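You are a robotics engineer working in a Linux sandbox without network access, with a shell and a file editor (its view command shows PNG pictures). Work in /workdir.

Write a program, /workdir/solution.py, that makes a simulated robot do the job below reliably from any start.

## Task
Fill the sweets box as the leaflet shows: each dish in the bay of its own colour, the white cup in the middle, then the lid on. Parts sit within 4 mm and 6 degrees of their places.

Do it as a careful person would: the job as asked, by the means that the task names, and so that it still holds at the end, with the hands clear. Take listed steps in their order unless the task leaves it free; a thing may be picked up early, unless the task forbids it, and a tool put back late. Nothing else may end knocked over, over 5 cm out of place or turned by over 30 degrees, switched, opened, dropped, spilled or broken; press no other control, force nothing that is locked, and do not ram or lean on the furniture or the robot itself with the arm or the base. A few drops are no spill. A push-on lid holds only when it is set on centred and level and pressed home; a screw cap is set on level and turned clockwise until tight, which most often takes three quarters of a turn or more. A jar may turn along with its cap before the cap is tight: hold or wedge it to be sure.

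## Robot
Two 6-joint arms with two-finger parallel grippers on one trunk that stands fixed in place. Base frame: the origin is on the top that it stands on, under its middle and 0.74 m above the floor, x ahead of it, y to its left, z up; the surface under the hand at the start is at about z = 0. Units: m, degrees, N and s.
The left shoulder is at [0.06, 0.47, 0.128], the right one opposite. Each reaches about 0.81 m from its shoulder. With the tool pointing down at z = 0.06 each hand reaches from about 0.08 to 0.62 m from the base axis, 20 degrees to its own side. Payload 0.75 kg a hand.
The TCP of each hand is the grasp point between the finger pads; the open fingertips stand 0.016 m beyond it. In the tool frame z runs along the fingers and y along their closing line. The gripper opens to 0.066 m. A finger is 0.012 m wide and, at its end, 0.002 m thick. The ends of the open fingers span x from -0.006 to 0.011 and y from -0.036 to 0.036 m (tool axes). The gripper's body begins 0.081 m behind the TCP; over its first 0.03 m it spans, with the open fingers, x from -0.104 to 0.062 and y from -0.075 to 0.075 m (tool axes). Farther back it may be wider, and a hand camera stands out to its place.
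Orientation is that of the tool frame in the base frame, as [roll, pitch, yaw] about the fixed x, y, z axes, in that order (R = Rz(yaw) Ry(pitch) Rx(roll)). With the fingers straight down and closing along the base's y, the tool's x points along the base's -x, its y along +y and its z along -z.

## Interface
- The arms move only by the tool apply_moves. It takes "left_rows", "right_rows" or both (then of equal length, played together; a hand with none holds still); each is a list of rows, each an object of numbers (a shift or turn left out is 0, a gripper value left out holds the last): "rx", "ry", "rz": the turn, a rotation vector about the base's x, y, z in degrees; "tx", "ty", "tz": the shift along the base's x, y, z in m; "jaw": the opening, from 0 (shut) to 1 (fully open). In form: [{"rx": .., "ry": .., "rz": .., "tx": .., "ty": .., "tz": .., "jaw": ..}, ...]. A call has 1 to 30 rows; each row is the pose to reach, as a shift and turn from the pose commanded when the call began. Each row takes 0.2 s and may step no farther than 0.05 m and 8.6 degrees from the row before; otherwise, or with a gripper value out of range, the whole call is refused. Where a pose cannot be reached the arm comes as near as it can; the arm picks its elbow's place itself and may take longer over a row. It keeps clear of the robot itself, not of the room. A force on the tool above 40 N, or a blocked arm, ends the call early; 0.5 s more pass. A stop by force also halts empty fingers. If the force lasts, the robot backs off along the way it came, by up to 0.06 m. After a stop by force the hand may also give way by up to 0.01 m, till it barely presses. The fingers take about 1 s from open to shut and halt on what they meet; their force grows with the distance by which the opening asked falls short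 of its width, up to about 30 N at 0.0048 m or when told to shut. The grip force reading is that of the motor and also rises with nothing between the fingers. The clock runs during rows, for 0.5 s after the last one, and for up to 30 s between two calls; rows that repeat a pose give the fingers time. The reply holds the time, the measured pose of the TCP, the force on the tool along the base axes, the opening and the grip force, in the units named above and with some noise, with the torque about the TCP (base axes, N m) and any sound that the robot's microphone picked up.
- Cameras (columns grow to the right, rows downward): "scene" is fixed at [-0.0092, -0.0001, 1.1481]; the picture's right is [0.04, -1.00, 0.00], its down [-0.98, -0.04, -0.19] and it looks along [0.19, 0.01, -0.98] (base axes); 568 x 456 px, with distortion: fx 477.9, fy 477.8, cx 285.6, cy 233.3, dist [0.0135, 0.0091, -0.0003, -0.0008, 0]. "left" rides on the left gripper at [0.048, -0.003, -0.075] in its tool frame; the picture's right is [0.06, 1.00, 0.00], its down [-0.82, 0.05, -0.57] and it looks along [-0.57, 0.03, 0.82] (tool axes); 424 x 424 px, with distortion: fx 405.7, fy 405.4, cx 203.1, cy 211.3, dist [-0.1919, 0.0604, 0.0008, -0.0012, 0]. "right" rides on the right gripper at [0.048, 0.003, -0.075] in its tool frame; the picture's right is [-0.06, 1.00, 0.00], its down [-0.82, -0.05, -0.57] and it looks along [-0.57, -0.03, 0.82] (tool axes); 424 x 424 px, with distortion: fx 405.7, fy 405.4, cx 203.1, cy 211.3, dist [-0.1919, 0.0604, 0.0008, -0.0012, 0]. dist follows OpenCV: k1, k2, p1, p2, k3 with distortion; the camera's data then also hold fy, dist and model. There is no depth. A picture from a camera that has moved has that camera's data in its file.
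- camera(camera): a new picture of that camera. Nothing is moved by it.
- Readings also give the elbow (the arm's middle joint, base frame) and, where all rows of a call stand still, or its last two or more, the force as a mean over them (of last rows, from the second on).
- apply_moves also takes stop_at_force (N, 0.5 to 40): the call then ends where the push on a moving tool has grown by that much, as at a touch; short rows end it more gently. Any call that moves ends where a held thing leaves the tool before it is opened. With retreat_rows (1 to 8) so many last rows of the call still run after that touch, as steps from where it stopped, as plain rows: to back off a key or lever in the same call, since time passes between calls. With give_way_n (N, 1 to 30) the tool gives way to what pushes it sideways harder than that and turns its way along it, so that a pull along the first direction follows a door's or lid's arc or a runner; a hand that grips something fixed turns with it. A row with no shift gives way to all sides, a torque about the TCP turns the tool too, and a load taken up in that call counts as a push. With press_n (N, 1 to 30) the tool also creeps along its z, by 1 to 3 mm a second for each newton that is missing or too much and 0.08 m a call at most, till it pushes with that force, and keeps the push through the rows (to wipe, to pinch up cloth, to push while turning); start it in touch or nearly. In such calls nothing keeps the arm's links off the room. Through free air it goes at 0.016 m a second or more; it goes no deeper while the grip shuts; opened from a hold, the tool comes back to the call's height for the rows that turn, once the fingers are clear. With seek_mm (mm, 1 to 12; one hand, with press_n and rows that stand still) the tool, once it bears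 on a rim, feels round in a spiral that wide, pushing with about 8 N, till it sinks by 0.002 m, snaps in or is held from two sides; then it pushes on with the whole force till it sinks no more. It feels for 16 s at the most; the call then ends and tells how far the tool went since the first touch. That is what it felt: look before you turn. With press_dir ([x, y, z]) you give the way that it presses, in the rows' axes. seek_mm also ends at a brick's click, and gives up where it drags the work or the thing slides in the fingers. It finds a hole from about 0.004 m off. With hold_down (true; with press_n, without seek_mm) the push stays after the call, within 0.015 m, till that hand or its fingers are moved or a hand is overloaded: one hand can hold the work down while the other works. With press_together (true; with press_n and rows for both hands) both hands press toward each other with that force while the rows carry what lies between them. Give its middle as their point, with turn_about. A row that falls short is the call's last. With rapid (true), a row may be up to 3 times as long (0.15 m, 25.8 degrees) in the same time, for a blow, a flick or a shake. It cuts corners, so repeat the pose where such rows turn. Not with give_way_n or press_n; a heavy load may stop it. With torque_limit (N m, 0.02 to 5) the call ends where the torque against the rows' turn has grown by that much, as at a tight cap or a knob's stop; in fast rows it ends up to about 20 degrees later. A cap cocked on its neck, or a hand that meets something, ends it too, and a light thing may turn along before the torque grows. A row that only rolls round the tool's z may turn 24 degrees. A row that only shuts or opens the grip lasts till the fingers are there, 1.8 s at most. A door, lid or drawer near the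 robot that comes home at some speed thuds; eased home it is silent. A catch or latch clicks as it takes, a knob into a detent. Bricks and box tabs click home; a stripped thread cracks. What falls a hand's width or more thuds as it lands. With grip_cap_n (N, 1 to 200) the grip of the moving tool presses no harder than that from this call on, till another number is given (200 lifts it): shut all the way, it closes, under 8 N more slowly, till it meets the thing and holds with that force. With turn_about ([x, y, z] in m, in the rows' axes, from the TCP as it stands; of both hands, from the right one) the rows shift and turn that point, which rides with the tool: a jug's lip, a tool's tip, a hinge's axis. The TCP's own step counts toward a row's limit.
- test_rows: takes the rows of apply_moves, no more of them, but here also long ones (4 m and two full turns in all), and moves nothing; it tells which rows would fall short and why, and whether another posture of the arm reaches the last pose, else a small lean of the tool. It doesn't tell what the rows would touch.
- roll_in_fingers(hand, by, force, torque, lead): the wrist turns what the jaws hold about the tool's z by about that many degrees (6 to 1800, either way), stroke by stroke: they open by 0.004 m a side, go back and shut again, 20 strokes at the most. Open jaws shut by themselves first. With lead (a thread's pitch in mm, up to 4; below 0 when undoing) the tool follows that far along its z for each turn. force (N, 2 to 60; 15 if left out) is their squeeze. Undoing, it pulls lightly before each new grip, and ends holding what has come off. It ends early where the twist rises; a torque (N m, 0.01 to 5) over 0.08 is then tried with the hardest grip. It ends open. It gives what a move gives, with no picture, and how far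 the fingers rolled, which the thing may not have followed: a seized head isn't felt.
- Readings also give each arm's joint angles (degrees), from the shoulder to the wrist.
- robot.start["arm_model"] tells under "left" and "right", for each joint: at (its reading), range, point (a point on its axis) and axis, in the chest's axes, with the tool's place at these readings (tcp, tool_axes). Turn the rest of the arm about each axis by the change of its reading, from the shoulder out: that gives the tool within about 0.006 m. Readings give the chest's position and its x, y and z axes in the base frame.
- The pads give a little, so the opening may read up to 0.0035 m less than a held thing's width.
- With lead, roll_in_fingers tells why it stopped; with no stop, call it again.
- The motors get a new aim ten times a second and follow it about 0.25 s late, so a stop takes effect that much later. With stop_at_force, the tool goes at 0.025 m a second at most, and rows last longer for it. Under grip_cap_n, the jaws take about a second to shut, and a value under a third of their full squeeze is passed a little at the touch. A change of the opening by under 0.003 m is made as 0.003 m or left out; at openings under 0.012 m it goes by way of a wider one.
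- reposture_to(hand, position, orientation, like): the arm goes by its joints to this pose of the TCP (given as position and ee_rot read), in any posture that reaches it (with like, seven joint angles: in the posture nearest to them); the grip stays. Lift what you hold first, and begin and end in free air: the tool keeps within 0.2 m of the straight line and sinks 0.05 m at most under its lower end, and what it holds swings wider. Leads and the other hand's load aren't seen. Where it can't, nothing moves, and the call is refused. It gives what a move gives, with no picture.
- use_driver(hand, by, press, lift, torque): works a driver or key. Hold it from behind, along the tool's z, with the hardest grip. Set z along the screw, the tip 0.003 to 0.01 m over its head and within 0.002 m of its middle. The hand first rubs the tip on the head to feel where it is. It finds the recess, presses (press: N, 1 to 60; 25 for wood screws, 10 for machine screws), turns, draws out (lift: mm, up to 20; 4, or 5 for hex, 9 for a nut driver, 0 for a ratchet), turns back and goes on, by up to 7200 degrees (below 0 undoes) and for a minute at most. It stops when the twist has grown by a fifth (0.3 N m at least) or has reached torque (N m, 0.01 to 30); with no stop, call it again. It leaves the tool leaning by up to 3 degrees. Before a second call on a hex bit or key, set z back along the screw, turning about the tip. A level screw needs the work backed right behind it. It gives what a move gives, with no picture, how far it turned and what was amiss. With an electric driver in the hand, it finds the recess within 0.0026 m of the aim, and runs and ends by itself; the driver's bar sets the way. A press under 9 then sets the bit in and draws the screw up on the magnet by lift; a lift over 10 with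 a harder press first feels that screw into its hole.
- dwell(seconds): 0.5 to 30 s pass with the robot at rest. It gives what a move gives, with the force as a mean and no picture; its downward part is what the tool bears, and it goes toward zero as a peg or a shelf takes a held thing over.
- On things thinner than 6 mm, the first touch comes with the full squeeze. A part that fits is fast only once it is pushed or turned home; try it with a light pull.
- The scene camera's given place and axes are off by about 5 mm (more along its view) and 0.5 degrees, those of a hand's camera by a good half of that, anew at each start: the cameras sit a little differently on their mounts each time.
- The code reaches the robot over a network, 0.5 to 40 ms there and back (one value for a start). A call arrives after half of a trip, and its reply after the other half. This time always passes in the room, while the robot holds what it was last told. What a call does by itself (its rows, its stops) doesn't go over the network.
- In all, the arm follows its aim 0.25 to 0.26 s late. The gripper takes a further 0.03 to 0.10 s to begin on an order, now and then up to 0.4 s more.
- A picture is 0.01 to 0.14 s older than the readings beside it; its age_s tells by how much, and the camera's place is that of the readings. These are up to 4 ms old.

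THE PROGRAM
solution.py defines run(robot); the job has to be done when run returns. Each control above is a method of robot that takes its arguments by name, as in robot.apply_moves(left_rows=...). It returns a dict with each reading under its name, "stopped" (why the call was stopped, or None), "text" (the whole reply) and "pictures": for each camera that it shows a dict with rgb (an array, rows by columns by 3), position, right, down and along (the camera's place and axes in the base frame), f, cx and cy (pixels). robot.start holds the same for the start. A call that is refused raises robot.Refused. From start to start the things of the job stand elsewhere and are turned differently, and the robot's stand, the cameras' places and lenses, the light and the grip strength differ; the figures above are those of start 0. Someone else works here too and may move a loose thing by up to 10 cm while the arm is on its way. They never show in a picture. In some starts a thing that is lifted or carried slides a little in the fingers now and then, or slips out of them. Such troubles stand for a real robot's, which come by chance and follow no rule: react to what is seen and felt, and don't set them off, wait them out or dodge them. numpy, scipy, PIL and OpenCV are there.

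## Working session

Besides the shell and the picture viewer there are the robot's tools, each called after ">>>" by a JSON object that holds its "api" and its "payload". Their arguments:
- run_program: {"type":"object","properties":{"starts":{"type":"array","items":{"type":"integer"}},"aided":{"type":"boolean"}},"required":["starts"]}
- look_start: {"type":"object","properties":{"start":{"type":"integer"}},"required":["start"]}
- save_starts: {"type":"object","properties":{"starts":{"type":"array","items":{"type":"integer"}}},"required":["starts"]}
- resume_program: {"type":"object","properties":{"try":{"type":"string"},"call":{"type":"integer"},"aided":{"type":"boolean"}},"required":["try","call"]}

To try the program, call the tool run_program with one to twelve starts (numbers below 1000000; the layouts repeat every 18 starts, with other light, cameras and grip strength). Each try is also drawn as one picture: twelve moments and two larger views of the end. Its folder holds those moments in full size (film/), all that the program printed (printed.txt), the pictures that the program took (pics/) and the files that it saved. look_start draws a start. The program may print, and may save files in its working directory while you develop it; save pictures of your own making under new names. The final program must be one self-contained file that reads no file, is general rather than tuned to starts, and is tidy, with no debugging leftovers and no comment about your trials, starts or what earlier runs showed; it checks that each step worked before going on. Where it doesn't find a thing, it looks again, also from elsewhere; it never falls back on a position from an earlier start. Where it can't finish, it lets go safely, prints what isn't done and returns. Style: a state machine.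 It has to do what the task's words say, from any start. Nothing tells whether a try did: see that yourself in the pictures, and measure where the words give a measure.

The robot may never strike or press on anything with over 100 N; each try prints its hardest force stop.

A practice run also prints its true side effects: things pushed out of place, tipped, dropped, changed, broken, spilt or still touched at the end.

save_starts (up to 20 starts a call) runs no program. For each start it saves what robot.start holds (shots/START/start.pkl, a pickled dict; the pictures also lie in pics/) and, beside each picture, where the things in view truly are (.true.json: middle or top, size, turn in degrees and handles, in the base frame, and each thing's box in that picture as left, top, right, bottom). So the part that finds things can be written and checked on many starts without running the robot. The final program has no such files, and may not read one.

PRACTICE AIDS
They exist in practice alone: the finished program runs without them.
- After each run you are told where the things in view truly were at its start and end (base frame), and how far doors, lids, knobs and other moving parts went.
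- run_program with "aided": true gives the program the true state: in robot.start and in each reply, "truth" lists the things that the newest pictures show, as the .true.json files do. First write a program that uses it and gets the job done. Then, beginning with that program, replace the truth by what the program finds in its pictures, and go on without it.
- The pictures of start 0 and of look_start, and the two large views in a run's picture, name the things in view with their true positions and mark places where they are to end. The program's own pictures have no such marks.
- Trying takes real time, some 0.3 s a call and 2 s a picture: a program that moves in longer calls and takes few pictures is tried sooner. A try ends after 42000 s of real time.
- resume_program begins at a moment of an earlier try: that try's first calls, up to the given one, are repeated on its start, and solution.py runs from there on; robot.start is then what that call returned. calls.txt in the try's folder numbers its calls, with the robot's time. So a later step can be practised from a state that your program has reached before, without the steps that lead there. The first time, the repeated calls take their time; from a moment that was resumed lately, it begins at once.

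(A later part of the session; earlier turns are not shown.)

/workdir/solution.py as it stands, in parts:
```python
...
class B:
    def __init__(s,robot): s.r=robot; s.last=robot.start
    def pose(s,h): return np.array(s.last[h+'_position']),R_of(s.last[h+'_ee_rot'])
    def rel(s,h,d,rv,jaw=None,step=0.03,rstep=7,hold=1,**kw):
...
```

View /tmp/e0.png

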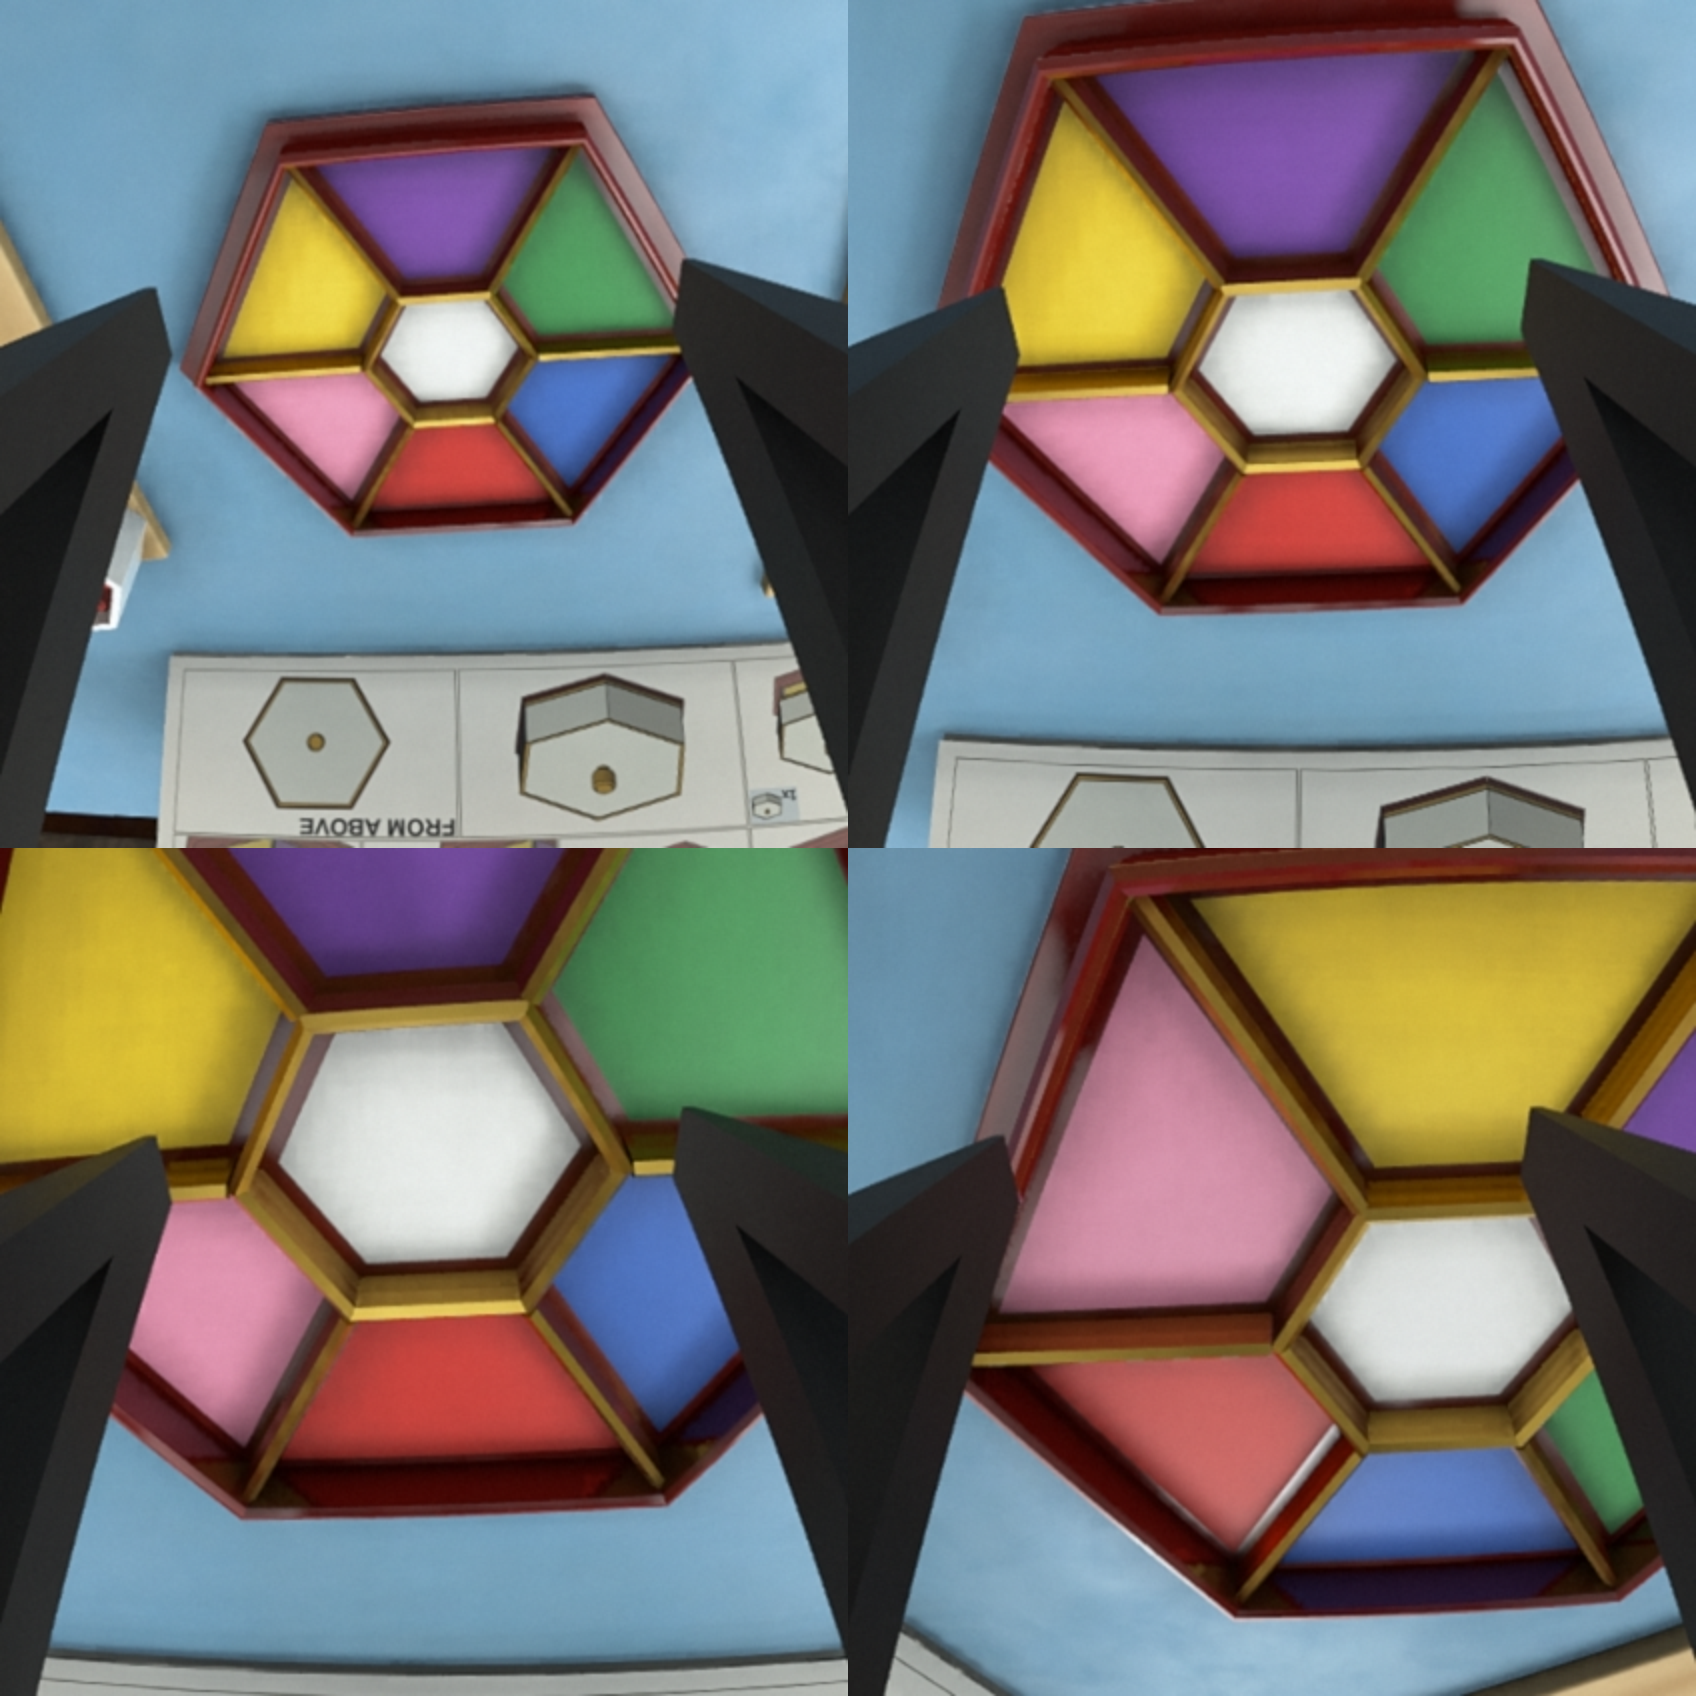

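View /tmp/e1.png

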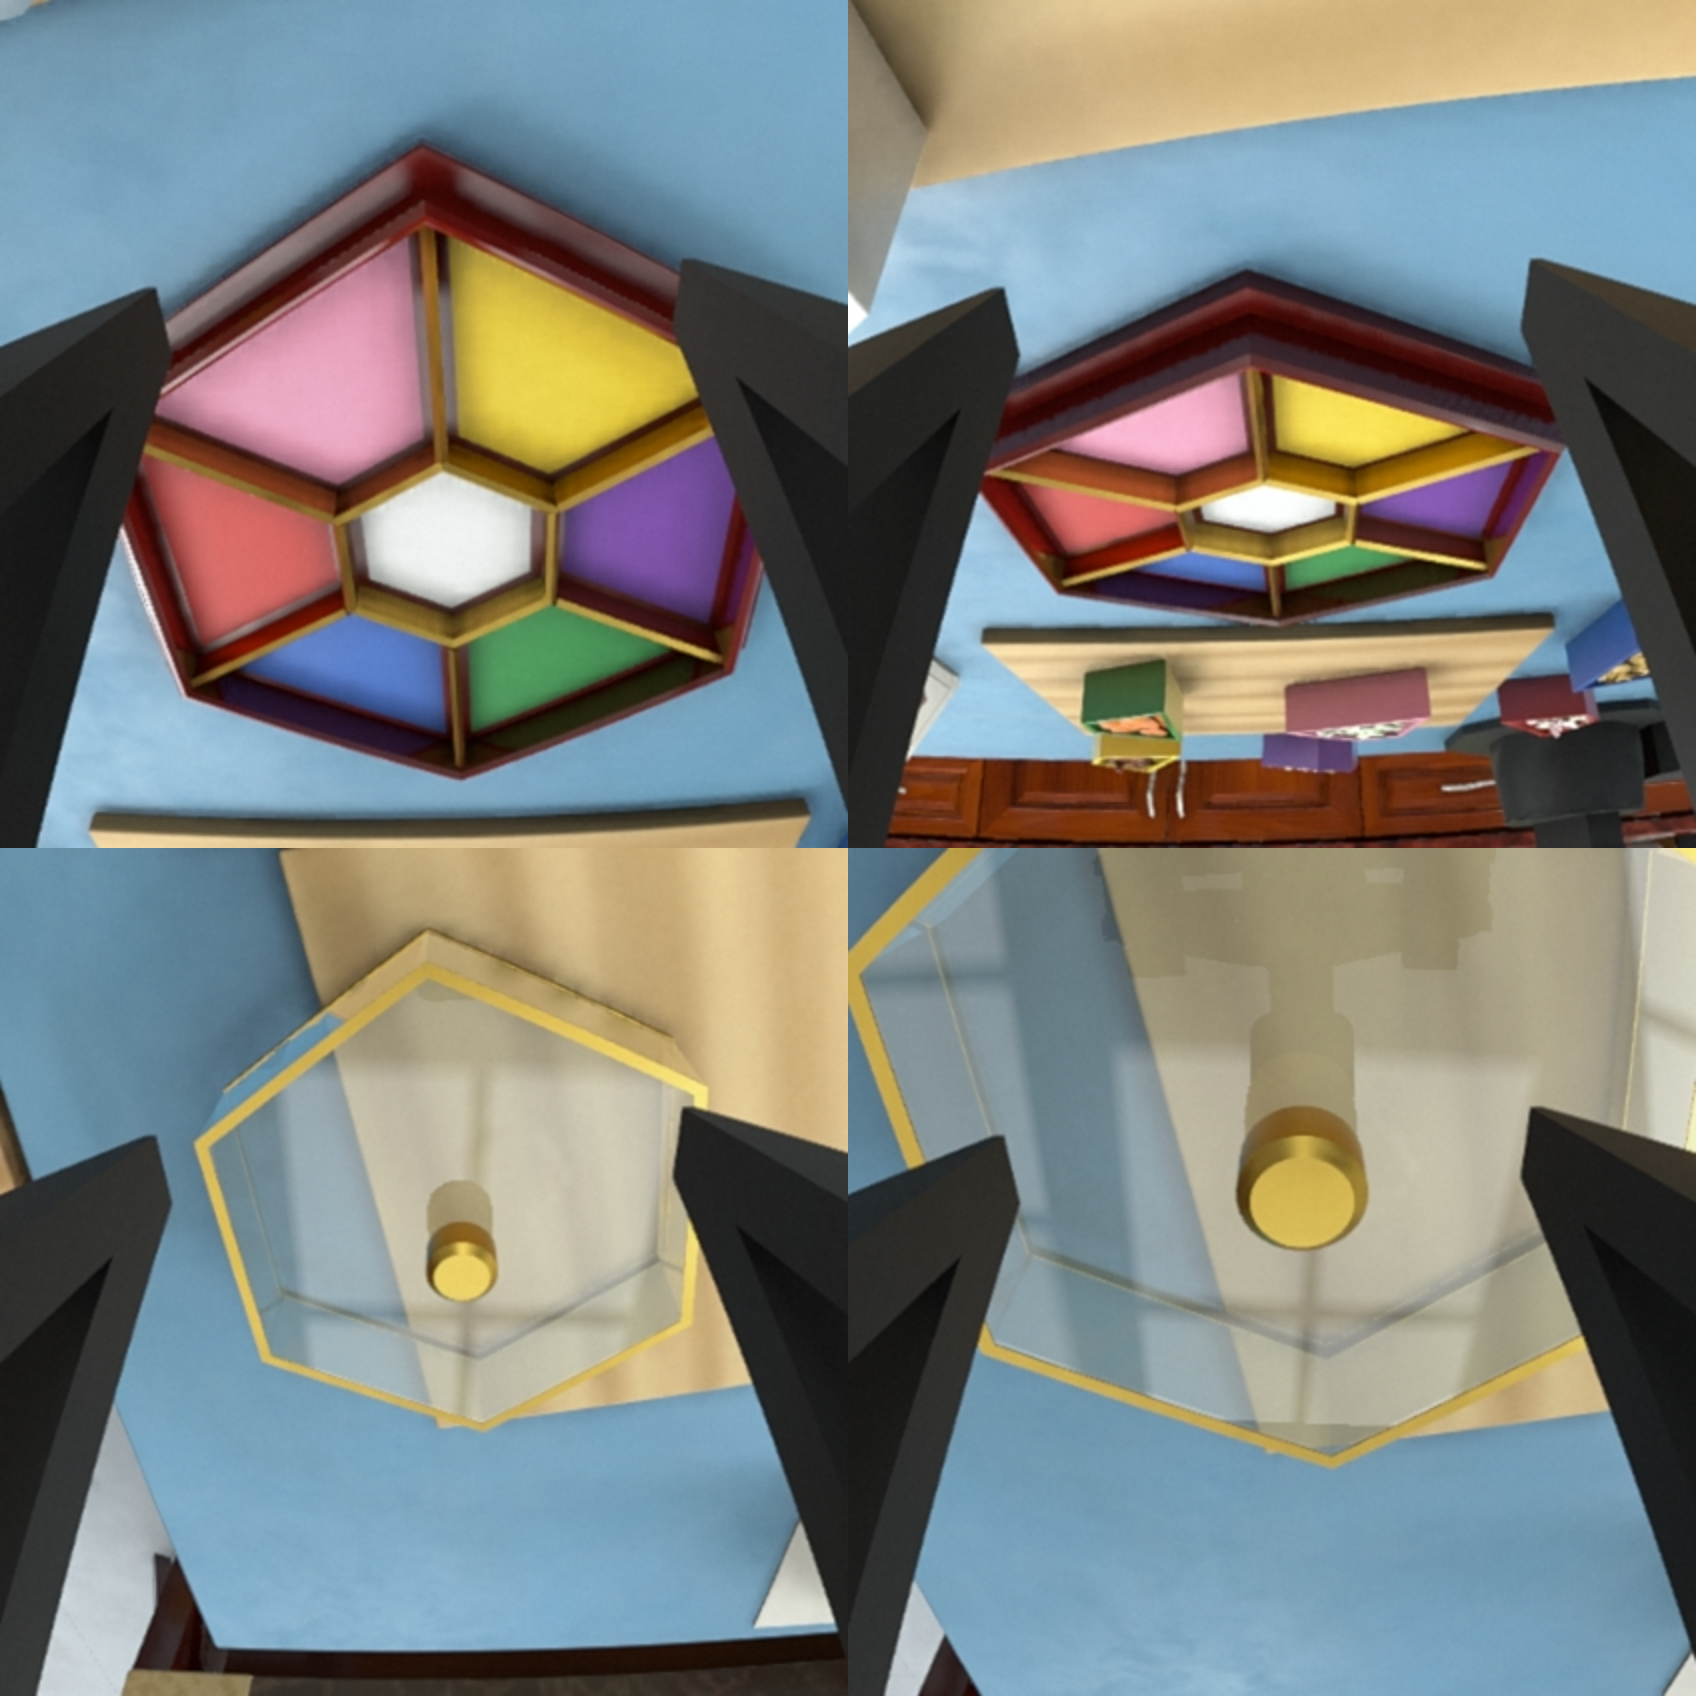

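View /tmp/e2.png

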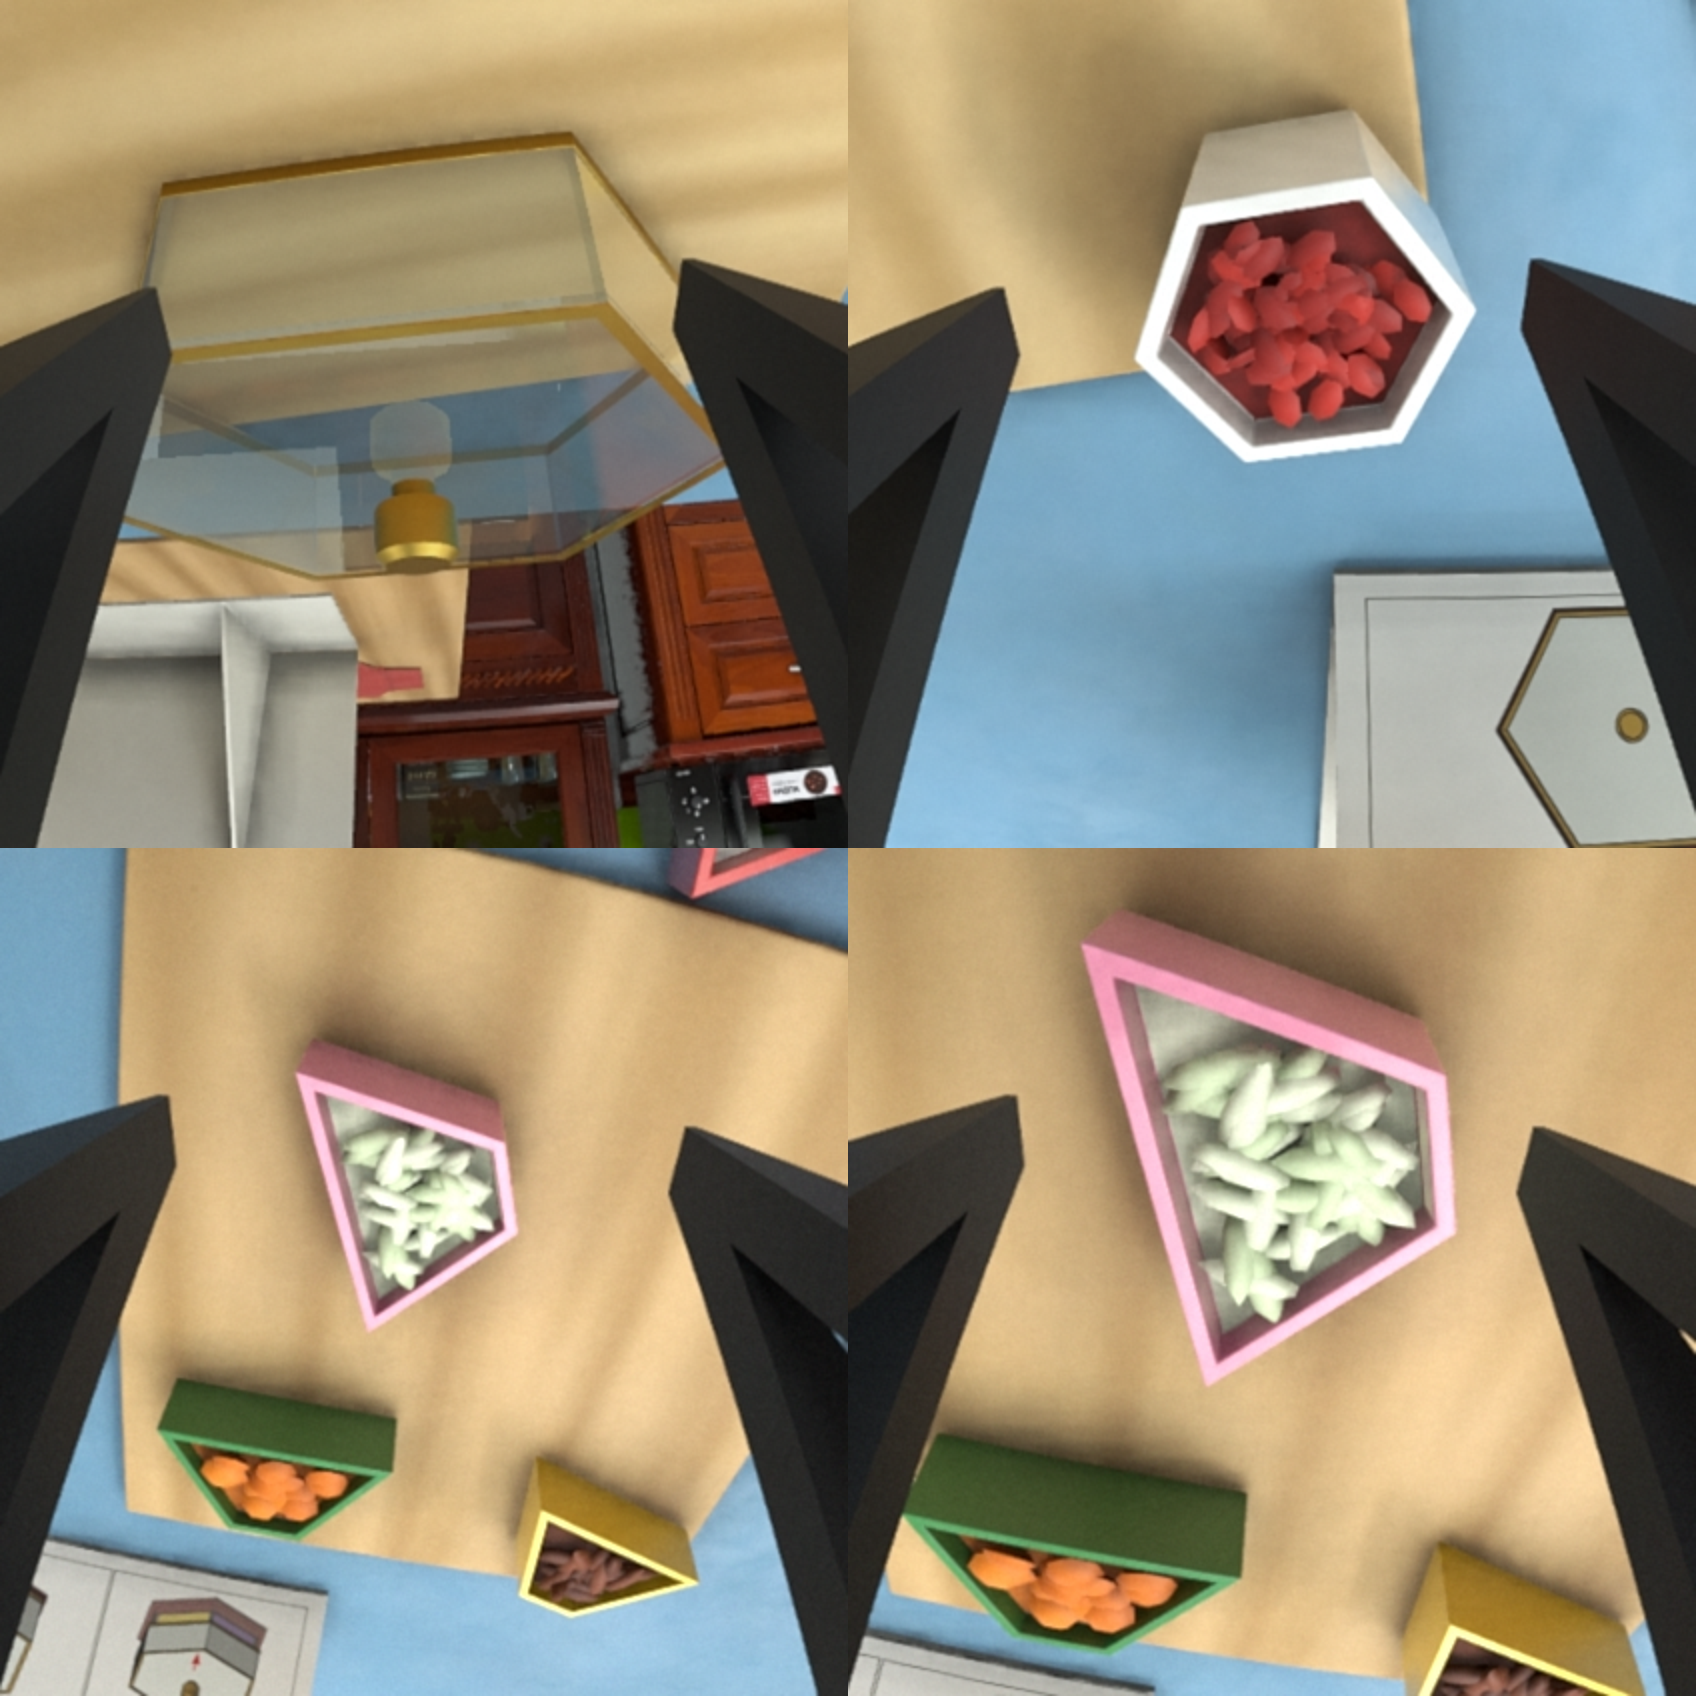

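```bash
cd /workdir
cd runs/004_start0; python - <<'EOF'
import pickle
from PIL import Image
L=pickle.load(open('log.pkl','rb'))
D={t:g['pictures'][c] for t,c,l,g in L}
W=Image.new('RGB',(1600,1400))
W.paste(Image.fromarray(D['box5']['rgb']).crop((100,120,300,230)).resize((1600,880),Image.BICUBIC).crop((0,0,1600,700)),(0,0))
W.paste(Image.fromarray(D['box2']['rgb']).crop((100,200,300,345)).resize((1000,700),Image.BICUBIC),(0,700))
W.paste(Image.fromarray(D['box3']['rgb']).crop((60,0,180,140)).resize((600,700),Image.BICUBIC),(1000,700))
W.save('/tmp/a.png')
EOF
```

```text
(no output)
```

View /tmp/a.png

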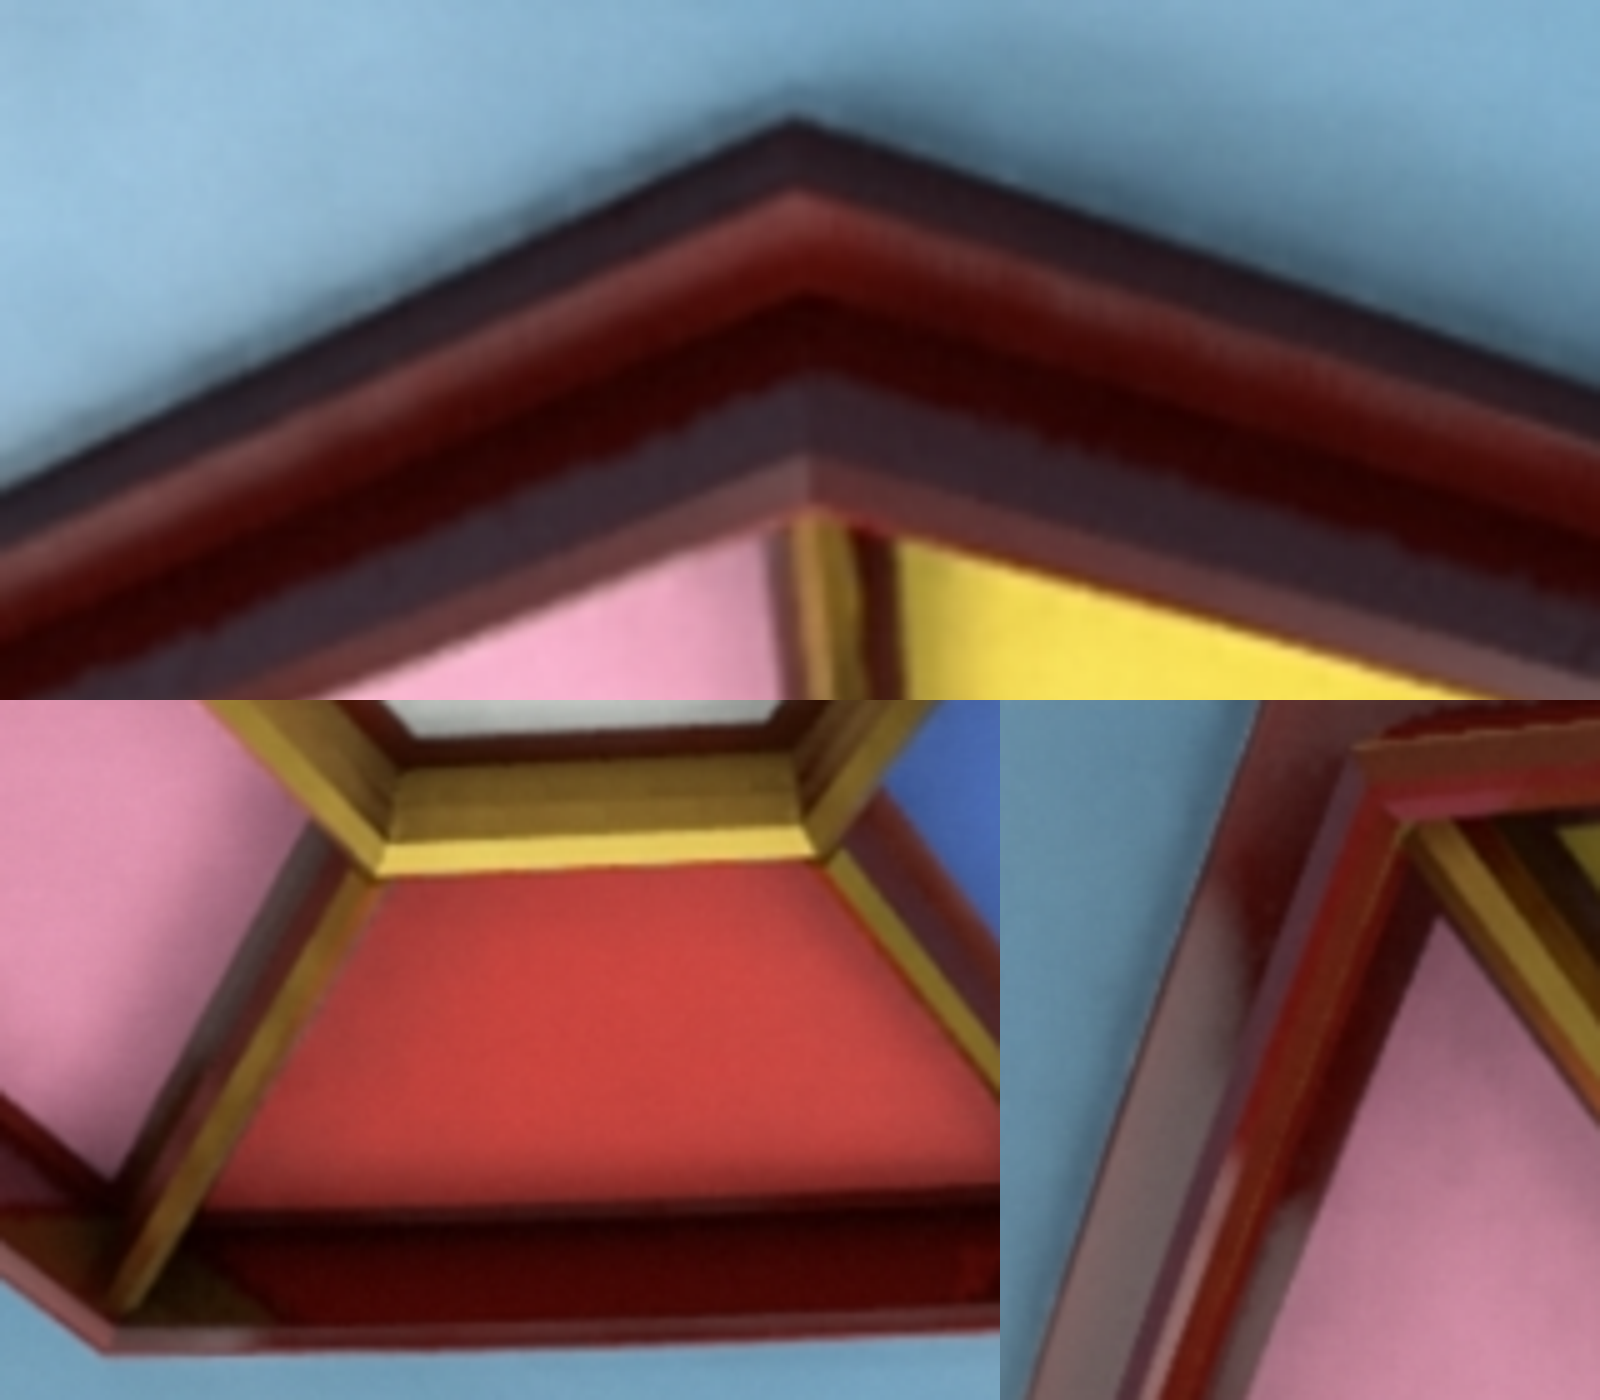

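```bash
cd /workdir/dev; cat > p1_geom.py <<'EOF'
import cv2
import numpy as np
from scipy.spatial import ConvexHull
from scipy.spatial.transform import Rotation

cv2.setNumThreads(1)
UP = np.array([0.0, 0.0, 1.0])


# ---------------------------------------------------------------- poses (4 x 4 matrices)

def pose(position=(0, 0, 0), turn=(0, 0, 0)):
    """Pose from a position and a rotation vector in degrees."""
    T = np.eye(4)
    T[:3, :3] = Rotation.from_rotvec(np.array(turn, float), degrees=True).as_matrix()
    T[:3, 3] = position
    return T


def yawed(yaw, position=(0, 0, 0)):
    return pose(position, (0, 0, yaw))


def inverse(T):
    V = np.eye(4)
    V[:3, :3] = T[:3, :3].T
    V[:3, 3] = -T[:3, :3].T @ T[:3, 3]
    return V


def carry(T, points):
    return np.asarray(points) @ T[:3, :3].T + T[:3, 3]


def turn_of(T):
    return Rotation.from_matrix(T[:3, :3]).as_rotvec(degrees=True)


def yaw_of(T):
    return np.degrees(np.arctan2(T[1, 0], T[0, 0]))


def tilt_of(T):
    return np.degrees(np.arccos(np.clip(abs(T[2, 2]), 0, 1)))


def shifted(T, shift):
    V = T.copy()
    V[:3, 3] += shift
    return V


def gap(A, B):
    """Shift (m) and turn (degrees) that take pose A to pose B, along the outer frame's axes."""
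    return B[:3, 3] - A[:3, 3], turn_of(B @ inverse(A))


def wrap(angle, period=360.0):
    return (angle + period / 2) % period - period / 2


def norm(v):
    return np.linalg.norm(v, axis=-1)
EOF
cat > p2_shapes.py <<'EOF'
from p1_geom import *  #DEV

# ---------------------------------------------------------------- shapes of the things

COLOURS = ("red", "blue", "green", "purple", "yellow", "pink")    # the leaflet's order, round the box
G = dict(floor=0.005, pad_in=0.0335, pad_out=0.0805, pad_side=0.005, pad_mid=0.0235, div_top=0.014, div_sh=0.0125,
         wall_in=0.084, wall_out=0.087, wall_top=0.020, wall_sh=0.0185, base=0.0945, ring=0.0285, div=0.0015,
         dish_w=0.051, dish_l=0.04417, dish_h=0.03, dish_t=0.003, cup=0.0255, cup_h=0.043, cup_t=0.003,
         lid=0.0912, lid_h=0.05, band=0.005, knob_r=0.011, knob_h=0.029, knob_c=0.002)
TAN30 = np.tan(np.radians(30))


def hexagon(apothem):
    angles = np.radians(np.arange(6) * 60 - 30)
    return apothem / np.cos(np.radians(30)) * np.c_[np.cos(angles), np.sin(angles)]


def wedge(inner, outer, margin):
    """A sixth of a hexagonal ring along +x, its slanted sides drawn in by the margin."""
    a, b = (r * TAN30 - margin / np.cos(np.radians(30)) for r in (inner, outer))
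    return np.array([[inner, -a], [outer, -b], [outer, b], [inner, a]])


def at(outline, z):
    return np.c_[outline, np.full(len(outline), z)]


def loop(points):
    return [(a, b) for a, b in zip(points, np.roll(points, -1, axis=0))]


class Shape:
    """Convex solids with named faces, and the edges that are looked for in pictures."""
    FACETS = 14

    def __init__(self):
        self.planes = np.zeros((0, self.FACETS, 4))
        self.faces = np.zeros((0, self.FACETS), object)
        self.edges = np.zeros((0, 2, 3))

    def solid(self, points, top, side=None):
        hull = ConvexHull(np.vstack(points)).equations
        hull = hull[np.unique(np.round(hull, 5) + 0.0, axis=0, return_index=True)[1]]
        hull = hull[np.arange(self.FACETS) % len(hull)]
        names = np.array([top if plane[2] > 0.99 else side or top for plane in hull], object)
        self.planes = np.concatenate([self.planes, hull[None]])
        self.faces = np.concatenate([self.faces, names[None]])

    def lines(self, edges):
        self.edges = np.concatenate([self.edges, np.array(edges)])

    def plus(self, other, T=np.eye(4), edges=True):
        """This shape together with another one at pose T."""
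        both = Shape()
        both.planes = np.concatenate([self.planes, other.planes @ inverse(T)])
        both.faces = np.concatenate([self.faces, other.faces])
        both.edges = np.concatenate([self.edges, carry(T, other.edges)]) if edges else self.edges
        return both

    def cast(self, origin, rays):
        """For each ray: how far along it the first face lies, and that face's name."""
        normals = self.planes[..., :3].astype(np.float32)
        slope = np.einsum("sfk,nk->sfn", normals, rays.astype(np.float32))
        height = (normals @ origin + self.planes[..., 3]).astype(np.float32)
        with np.errstate(divide="ignore", invalid="ignore"):
            reach = -height[..., None] / slope
        entry = np.where(slope < 0, reach, -np.inf)
        first, last = entry.max(1), np.where(slope >= 0, reach, np.inf).min(1)
        first[(first > last) | (first <= 0)] = np.inf
        solid, index = first.argmin(0), np.arange(len(rays))
        names = self.faces[solid, entry[solid, :, index].argmax(1)]
        depth = first[solid, index]
        names[np.isinf(depth)] = "around"
        return depth, names


def vessel(name, outer, inner, height):
    """An open dish with its rim at z = 0, filled with sweets."""
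    shape = Shape()
    for k, (side, lining) in enumerate(zip(loop(outer), loop(inner))):
        corners = np.array(side + lining)
        shape.solid([at(corners, 0), at(corners, -height)], name + " rim", name + " wall")
    shape.solid([at(inner, -0.005), at(inner, -height)], "sweets")
    shape.lines(loop(at(outer, 0)) + loop(at(inner, 0)) + loop(at(outer, -height)))
    shape.lines(list(zip(at(outer, 0), at(outer, -height))))
    shape.rim = at((outer + inner) / 2, 0)
    shape.corners = np.vstack([at(outer, 0), at(outer, -height)])
    return shape


def dish_shape(name):
    a, b, t = 0.057 - G['dish_w'] / 2, 0.057 + G['dish_w'] / 2, G['dish_t']
    m = (b * TAN30 - G['dish_l']) * np.cos(np.radians(30))
    return vessel(name, wedge(a, b, m) - (0.057, 0), wedge(a + t, b - t, m + t) - (0.057, 0), G['dish_h'])


def cup_shape():
    return vessel("white", hexagon(G['cup']), hexagon(G['cup'] - G['cup_t']), G['cup_h'])


def box_shape():
    shape = Shape()
    floor = G['floor']
    base = hexagon(G['base'])
    shape.solid([at(base, 0), at(base, floor)], "lacquer")
    shape.lines(loop(at(base, 0)) + loop(at(base, floor)))

    def pad(name, outline, T):
        shape.solid([carry(T, at(outline, floor + 0.0002)), carry(T, at(outline, 0.001))], name + " pad")
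        shape.lines(carry(T, loop(at(outline, floor + 0.0002))))

    def ridge(name, a, b, half, shoulder, top, T):
        a, b = np.array(a), np.array(b)
        across = np.array([[0, -1], [1, 0]]) @ (b - a) / norm(b - a) * half
        foot = np.array([a - across, b - across, b + across, a + across])
        crest = at(np.array([a, b]), top)
        shape.solid([carry(T, p) for p in (at(foot, floor), at(foot, shoulder), crest)], name)
        shape.lines(carry(T, [crest, at(foot[:2], shoulder), at(foot[2:], shoulder)]))

    pad("white", hexagon(G['pad_mid']), np.eye(4))
    ring, wall = hexagon(G['ring']), hexagon((G['wall_in'] + G['wall_out']) / 2)
    for k, colour in enumerate(COLOURS):
        T = yawed(60 * k)
        pad(colour, wedge(G['pad_in'], G['pad_out'], G['pad_side']), T)
        ridge("divider", ring[0], ring[1], G['div'], G['div_sh'], G['div_top'], T)
        ridge("divider", ring[0], wall[0], G['div'], G['div_sh'], G['div_top'], T)
        ridge("lacquer", wall[0], wall[1], (G['wall_out'] - G['wall_in']) / 2, G['wall_sh'], G['wall_top'], T)
    return shape


def lid_shape():
    """The clear lid with the top of its plate at z = 0: only its band and knob are solid to the eye."""
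    shape = Shape()
    outer, inner = hexagon(G['lid']), hexagon(G['lid'] - G['band'])
    for side, lining in zip(loop(outer), loop(inner)):
        corners = np.array(side + lining)
        shape.solid([at(corners, 0), at(corners, -G.get('band_h', 0.0005))], "gold band")
    shape.lines(loop(at(outer, 0)) + loop(at(inner, 0)) + loop(at(outer, -G.get('band_h', 0.0005))))
    angles = np.radians(np.arange(12) * 30)
    circle = np.c_[np.cos(angles), np.sin(angles)]
    face = (G['knob_r'] - G['knob_c']) * circle
    shape.solid([at(G['knob_r'] * circle, G['knob_h'] - G['knob_c'] - 0.0005), at(G['knob_r'] * circle, 0.008)], "knob")
    shape.solid([at(face, G['knob_h']), at(face, 0)], "gold disc", "knob")
    shape.lines(loop(at(face, G['knob_h'])))
    shape.rim = at((outer + inner) / 2, 0)
    shape.corners = np.vstack([at(outer, 0), at(outer, -G['lid_h'])])
    return shape
EOF
cat > p3_fit.py <<'EOF'
from p2_shapes import *  #DEV

# ---------------------------------------------------------------- pictures and fitting shapes to them

class View:
    """A picture with its camera. Poses are in the base frame as that camera's given place has it."""

    def __init__(self, picture):
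        self.rgb = np.asarray(picture["rgb"])[..., :3].astype(np.float32)
        self.focal = np.array([picture["f"], picture.get("fy", picture["f"])])
        self.centre = np.array([picture["cx"], picture["cy"]])
        self.dist = np.array(picture.get("dist", np.zeros(5)), float)
        self.T = np.eye(4)
        axes = np.array([picture["right"], picture["down"], picture["along"]]).T
        self.T[:3, :3] = Rotation.from_matrix(axes).as_matrix()
        self.T[:3, 3] = picture["position"]
        self.blocked = np.zeros(self.rgb.shape[:2], np.float32)

    def project(self, points):
        local = carry(inverse(self.T), points)
        depth = np.maximum(local[..., 2], 1e-4)
        x, y = np.clip(local[..., 0] / depth, -2, 2), np.clip(local[..., 1] / depth, -2, 2)
        k1, k2, p1, p2, k3 = self.dist
        r = x * x + y * y
        radial = 1 + r * (k1 + r * (k2 + r * k3))
        bent = np.stack([x * radial + 2 * p1 * x * y + p2 * (r + 2 * x * x),
                         y * radial + 2 * p2 * x * y + p1 * (r + 2 * y * y)], -1)
        return bent * self.focal + self.centre

    def rays(self, pixels):
        flat = ((np.asarray(pixels, float) - self.centre) / self.focal).reshape(-1, 1, 2)
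        flat = cv2.undistortPoints(flat, np.eye(3), self.dist).reshape(-1, 2)
        return np.c_[flat, np.ones(len(flat))] @ self.T[:3, :3].T

    def free(self, pixels, margin=2):
        """Which pixels lie in the picture and are not covered by the hand."""
        size = np.array(self.rgb.shape[1::-1])
        inside = np.all((pixels >= margin) & (pixels <= size - 1 - margin), axis=-1)
        return inside & (sample(self.blocked, pixels) < 0.5)


def sample(image, pixels):
    grid = np.asarray(pixels, np.float32)
    flat = grid.reshape(-1, 2)
    rows = -(-max(len(flat), 1) // 1024)
    padded = np.zeros((rows * 1024, 2), np.float32)
    padded[:len(flat)] = flat
    values = cv2.remap(image, padded.reshape(rows, 1024, 2), None, cv2.INTER_LINEAR, borderMode=cv2.BORDER_REPLICATE)
    return values.reshape(rows * 1024, -1)[:len(flat)].reshape(grid.shape[:-1] + image.shape[2:])


def colour_gap(a, b):
    """How unlike two colours are; shade counts for less than hue. About 1 is a plain difference."""
    d = np.log(a + 20) - np.log(b + 20)
    shade = d.mean(-1)
    return np.sqrt((shade / 0.3) ** 2 + (norm(d - shade[..., None]) / 0.16) ** 2)


def telling(face, other):
    """How well a face's colour marks its border with another face; 0 if it doesn't."""
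    kind = face.split()[-1]
    if face == other or other == "hidden":
        return 0
    if kind in ("pad", "rim", "band", "disc"):
        return 3
    if kind == "wall":
        return 2 if other != "sweets" else 0
    return 1 if (face, other) == ("lacquer", "around") else 0


def outline(view, shape, T, cover=None, spacing=5.0):
    """Points on the shape's edges that show, each with its normal in the picture and the face behind that."""
    ends = view.project(carry(T, shape.edges))
    counts = np.clip(norm(ends[:, 1] - ends[:, 0]) / spacing, 1, 60).astype(int)
    edge = np.repeat(np.arange(len(counts)), counts)
    along = np.concatenate([(np.arange(n) + 0.5) / n for n in counts])[:, None]
    run = shape.edges[edge, 1] - shape.edges[edge, 0]
    points = shape.edges[edge, 0] + along * run
    pixels = view.project(carry(T, points))
    tangent = view.project(carry(T, points + 0.01 * run)) - pixels
    keep = view.free(pixels, 4) & (norm(tangent) > 1e-4)
    points, pixels, tangent, edge = points[keep], pixels[keep], tangent[keep], edge[keep]
    normals = np.c_[-tangent[:, 1], tangent[:, 0]] / norm(tangent)[:, None]
    if not len(points):
        return points, normals, np.zeros(0, object), edge
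    scene = shape if cover is None else shape.plus(cover, inverse(T))
    eye = carry(inverse(T), view.T[:3, 3])
    shown = scene.cast(eye, points - eye)[0] > 1 - 0.0004 / norm(points - eye)
    points, pixels, normals, edge = points[shown], pixels[shown], normals[shown], edge[shown]
    if not len(points):
        return points, normals, np.zeros(0, object), edge
    back, front = (scene.cast(eye, view.rays(pixels + side * normals) @ T[:3, :3])[1] for side in (-0.3, 0.3))
    rank = np.array([[telling(a, b), telling(b, a)] for a, b in zip(back, front)])
    flip, keep = rank[:, 1] > rank[:, 0], rank.max(1) > 0
    normals[flip] *= -1
    return points[keep], normals[keep], np.where(flip, front, back)[keep], edge[keep]


def find_edges(view, pixels, normals, faces, edge, reach):
    """For each point, how far along its normal the border of its face lies (NaN where none shows)."""
    steps = np.arange(-reach - 2, reach + 2.01, 0.5)
    tangents = np.c_[-normals[:, 1], normals[:, 0]]
    line = pixels[:, None] + steps[:, None] * normals[:, None]
    profile = sum(sample(view.rgb, line + s * tangents[:, None]) for s in (-1.3, 0, 1.3)) / 3
    behind = profile[:, int(2 * reach) + 1]
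    own = np.zeros_like(behind)
    groups = np.array([f if f.split()[-1] in ("pad", "rim") else f + str(e) for f, e in zip(faces, edge)])
    for group in set(groups):
        own[groups == group] = np.median(behind[groups == group], axis=0)
    contrast = norm(profile[:, 2:] - profile[:, :-2])
    middle, before, after = contrast[:, 3:-3], contrast[:, 2:-4], contrast[:, 4:-2]
    offsets = steps[4:-4]
    alike = np.exp(-0.5 * colour_gap(profile[:, 1:-7], own[:, None]) ** 2)
    unlike = 1 - np.exp(-2 * colour_gap(profile[:, 7:-1], own[:, None]) ** 2)
    score = np.sqrt(np.minimum(middle, 40) / 40) * alike * np.sqrt(unlike) * np.exp(-0.5 * (offsets / reach) ** 2)
    score *= (middle >= before) & (middle > after) & (middle > 6) & view.free(line[:, 4:-4])
    best, index = score.argmax(1), np.arange(len(score))
    a, b, c = before[index, best], middle[index, best], after[index, best]
    offset = offsets[best] + 0.25 * (a - c) / np.minimum(a - 2 * b + c, -1e-6)
    return np.where(score[index, best] > 0.12, offset, np.nan)


class Fit:
    def __init__(self, T, share=0.0, count=0, spread=None):
        self.T, self.share, self.count = T, share, count
        self.spread = np.full(6, np.inf) if spread is None else spread


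def fit(view, shape, T, cover=None, reaches=(8, 5, 3, 2), trust=(0.02, 8.0)):
    """Pull the shape's edges onto those in the picture; `trust` is how far off (m, degrees) T may be."""
    first = T
    prior = np.diag(np.concatenate([np.broadcast_to(t, 3) for t in trust]) ** -2.0)
    nudges = np.diag([1e-4] * 3 + [0.05] * 3)
    for reach in reaches:
        points, normals, faces, edge = outline(view, shape, T, cover)
        if len(points) < 12:
            return Fit(T)
        pixels = view.project(carry(T, points))
        offsets = find_edges(view, pixels, normals, faces, edge, reach)
        found = np.isfinite(offsets)
        if found.sum() < 12:
            return Fit(T)
        points, normals = points[found], normals[found]
        goal = (pixels[found] * normals).sum(1) + offsets[found]

        def miss(V):
            return (view.project(carry(V, points)) * normals).sum(1) - goal

        slopes = np.array([(miss(T @ pose(n[:3], n[3:])) - miss(T)) / n.sum() for n in nudges]).T
        for width in np.geomspace(reach / 2, max(0.5, reach / 6), 5):
            error = miss(T)
            weights = 1 / (1 + (error / width) ** 2) ** 2
            drift = inverse(first) @ T
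            sureness = slopes.T @ (slopes * weights[:, None]) + prior
            step = -np.linalg.solve(sureness, slopes.T @ (weights * error) + prior @ np.r_[drift[:3, 3], turn_of(drift)])
            T = T @ pose(step[:3], step[3:])
    good = int((abs(miss(T)) < 1.0).sum())
    result = Fit(T, good / len(found), good, np.sqrt(np.diag(np.linalg.inv(sureness))))
    result.debug = (points, normals, goal, miss(T), faces[found], edge[found])  #DEV
    return result
EOF
cat > viz.py <<'EOF'
from p3_fit import *
from PIL import Image
def draw(view, items, scale=2, cover=None):
    im=cv2.resize(np.clip(view.rgb,0,255).astype(np.uint8),None,fx=scale,fy=scale,interpolation=cv2.INTER_CUBIC)
    if view.blocked.any():
        b=cv2.resize(view.blocked,None,fx=scale,fy=scale)>0.5
        cs,_=cv2.findContours(b.astype(np.uint8),cv2.RETR_LIST,cv2.CHAIN_APPROX_NONE); cv2.drawContours(im,cs,-1,(255,128,0),1)
    for it in items:
        shape,T=it[:2]; cv=it[2] if len(it)>2 else cover
        p,n,f,e=outline(view,shape,T,cv)
        if not len(p): continue
        px=view.project(carry(T,p)); o=find_edges(view,px,n,f,e,2)
        for q,oo in zip(px,o):
            c=(0,255,0) if abs(oo)<1 else (255,0,255)
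            cv2.circle(im,tuple(np.round(((q+0.5)*scale-0.5)*16).astype(int)),16,c,-1,cv2.LINE_AA,4)
    return im
def sheet(ims,path,cols=2):
    h=max(i.shape[0] for i in ims); w=max(i.shape[1] for i in ims)
    W=np.zeros((h*(-(-len(ims)//cols)),w*cols,3),np.uint8)
    for j,i in enumerate(ims): W[(j//cols)*h:(j//cols)*h+i.shape[0],(j%cols)*w:(j%cols)*w+i.shape[1]]=i
    Image.fromarray(W).save(path)
def label(im,t):
    im=np.ascontiguousarray(im); cv2.putText(im,t,(4,14),0,0.45,(0,0,0),3); cv2.putText(im,t,(4,14),0,0.45,(255,255,255),1); return im
def dark_mask(v):
    m=((v.rgb.max(-1)<75)&(np.ptp(v.rgb,axis=-1)<22)).astype(np.uint8)
    m=cv2.morphologyEx(m,cv2.MORPH_OPEN,np.ones((15,15),np.uint8))
    v.blocked=cv2.dilate(m,np.ones((11,11),np.uint8)).astype(np.float32)
EOF
cat > t1.py <<'EOF'
from viz import *
import pickle,time
L=pickle.load(open('../runs/004_start0/log.pkl','rb'))
V={t:View(g['pictures'][c]) for t,c,l,g in L}
for v in V.values(): dark_mask(v)
box=box_shape(); T0=yawed(2,(0.323,-0.035,0))
ims=[];res={}
T=T0
for k in range(6):
    v=V['box%d'%k]; t=time.time()
    best=None
    for dx in (-.01,0,.01):
      for dy in (-.01,0,.01):
        f=fit(v,box,shifted(T0,(dx,dy,0)),reaches=(25,16,10,6,4,3,2))
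        if best is None or f.count>best.count: best=f
    f=best; res['box%d'%k]=f.T
    print(k,f.share,f.count,np.round(gap(T0,f.T)[0]*1000,1),np.round(gap(T0,f.T)[1],1),np.std(f.debug[3]),time.time()-t)
    ims.append(draw(v,[(box,f.T)],1.3))
sheet(ims,'/tmp/a.png',3); pickle.dump(res,open('/tmp/res.pkl','wb'))
EOF
python t1.py
```

```text
0 0.8179871520342612 382 [-8.7  8.3 -2.4] [ 1.5  2.9 -0.4] 0.6239226060786469 1.4828705787658691
1 0.6884422110552764 411 [-5.2  6.2  0.3] [ 1.8  2.9 -0.9] 0.7935124645935993 1.8063881397247314
2 0.6625 318 [-1.8  5.2 -0.5] [ 1.7  1.4 -1.2] 0.7807241084243289 1.5444347858428955
3 0.6394316163410302 360 [-4.6  7.9  4.5] [ 1.7  1.9 -0.9] 0.8368096443242222 1.7553761005401611
4 0.6525735294117647 355 [-6.4 10.2  4.4] [ 1.6  1.  -1.1] 0.9426333803942507 1.671433687210083
5 0.34408602150537637 128 [ 1.2 11.  -0. ] [-1.   1.1 -2.2] 0.9786847944526396 1.0632622241973877
```

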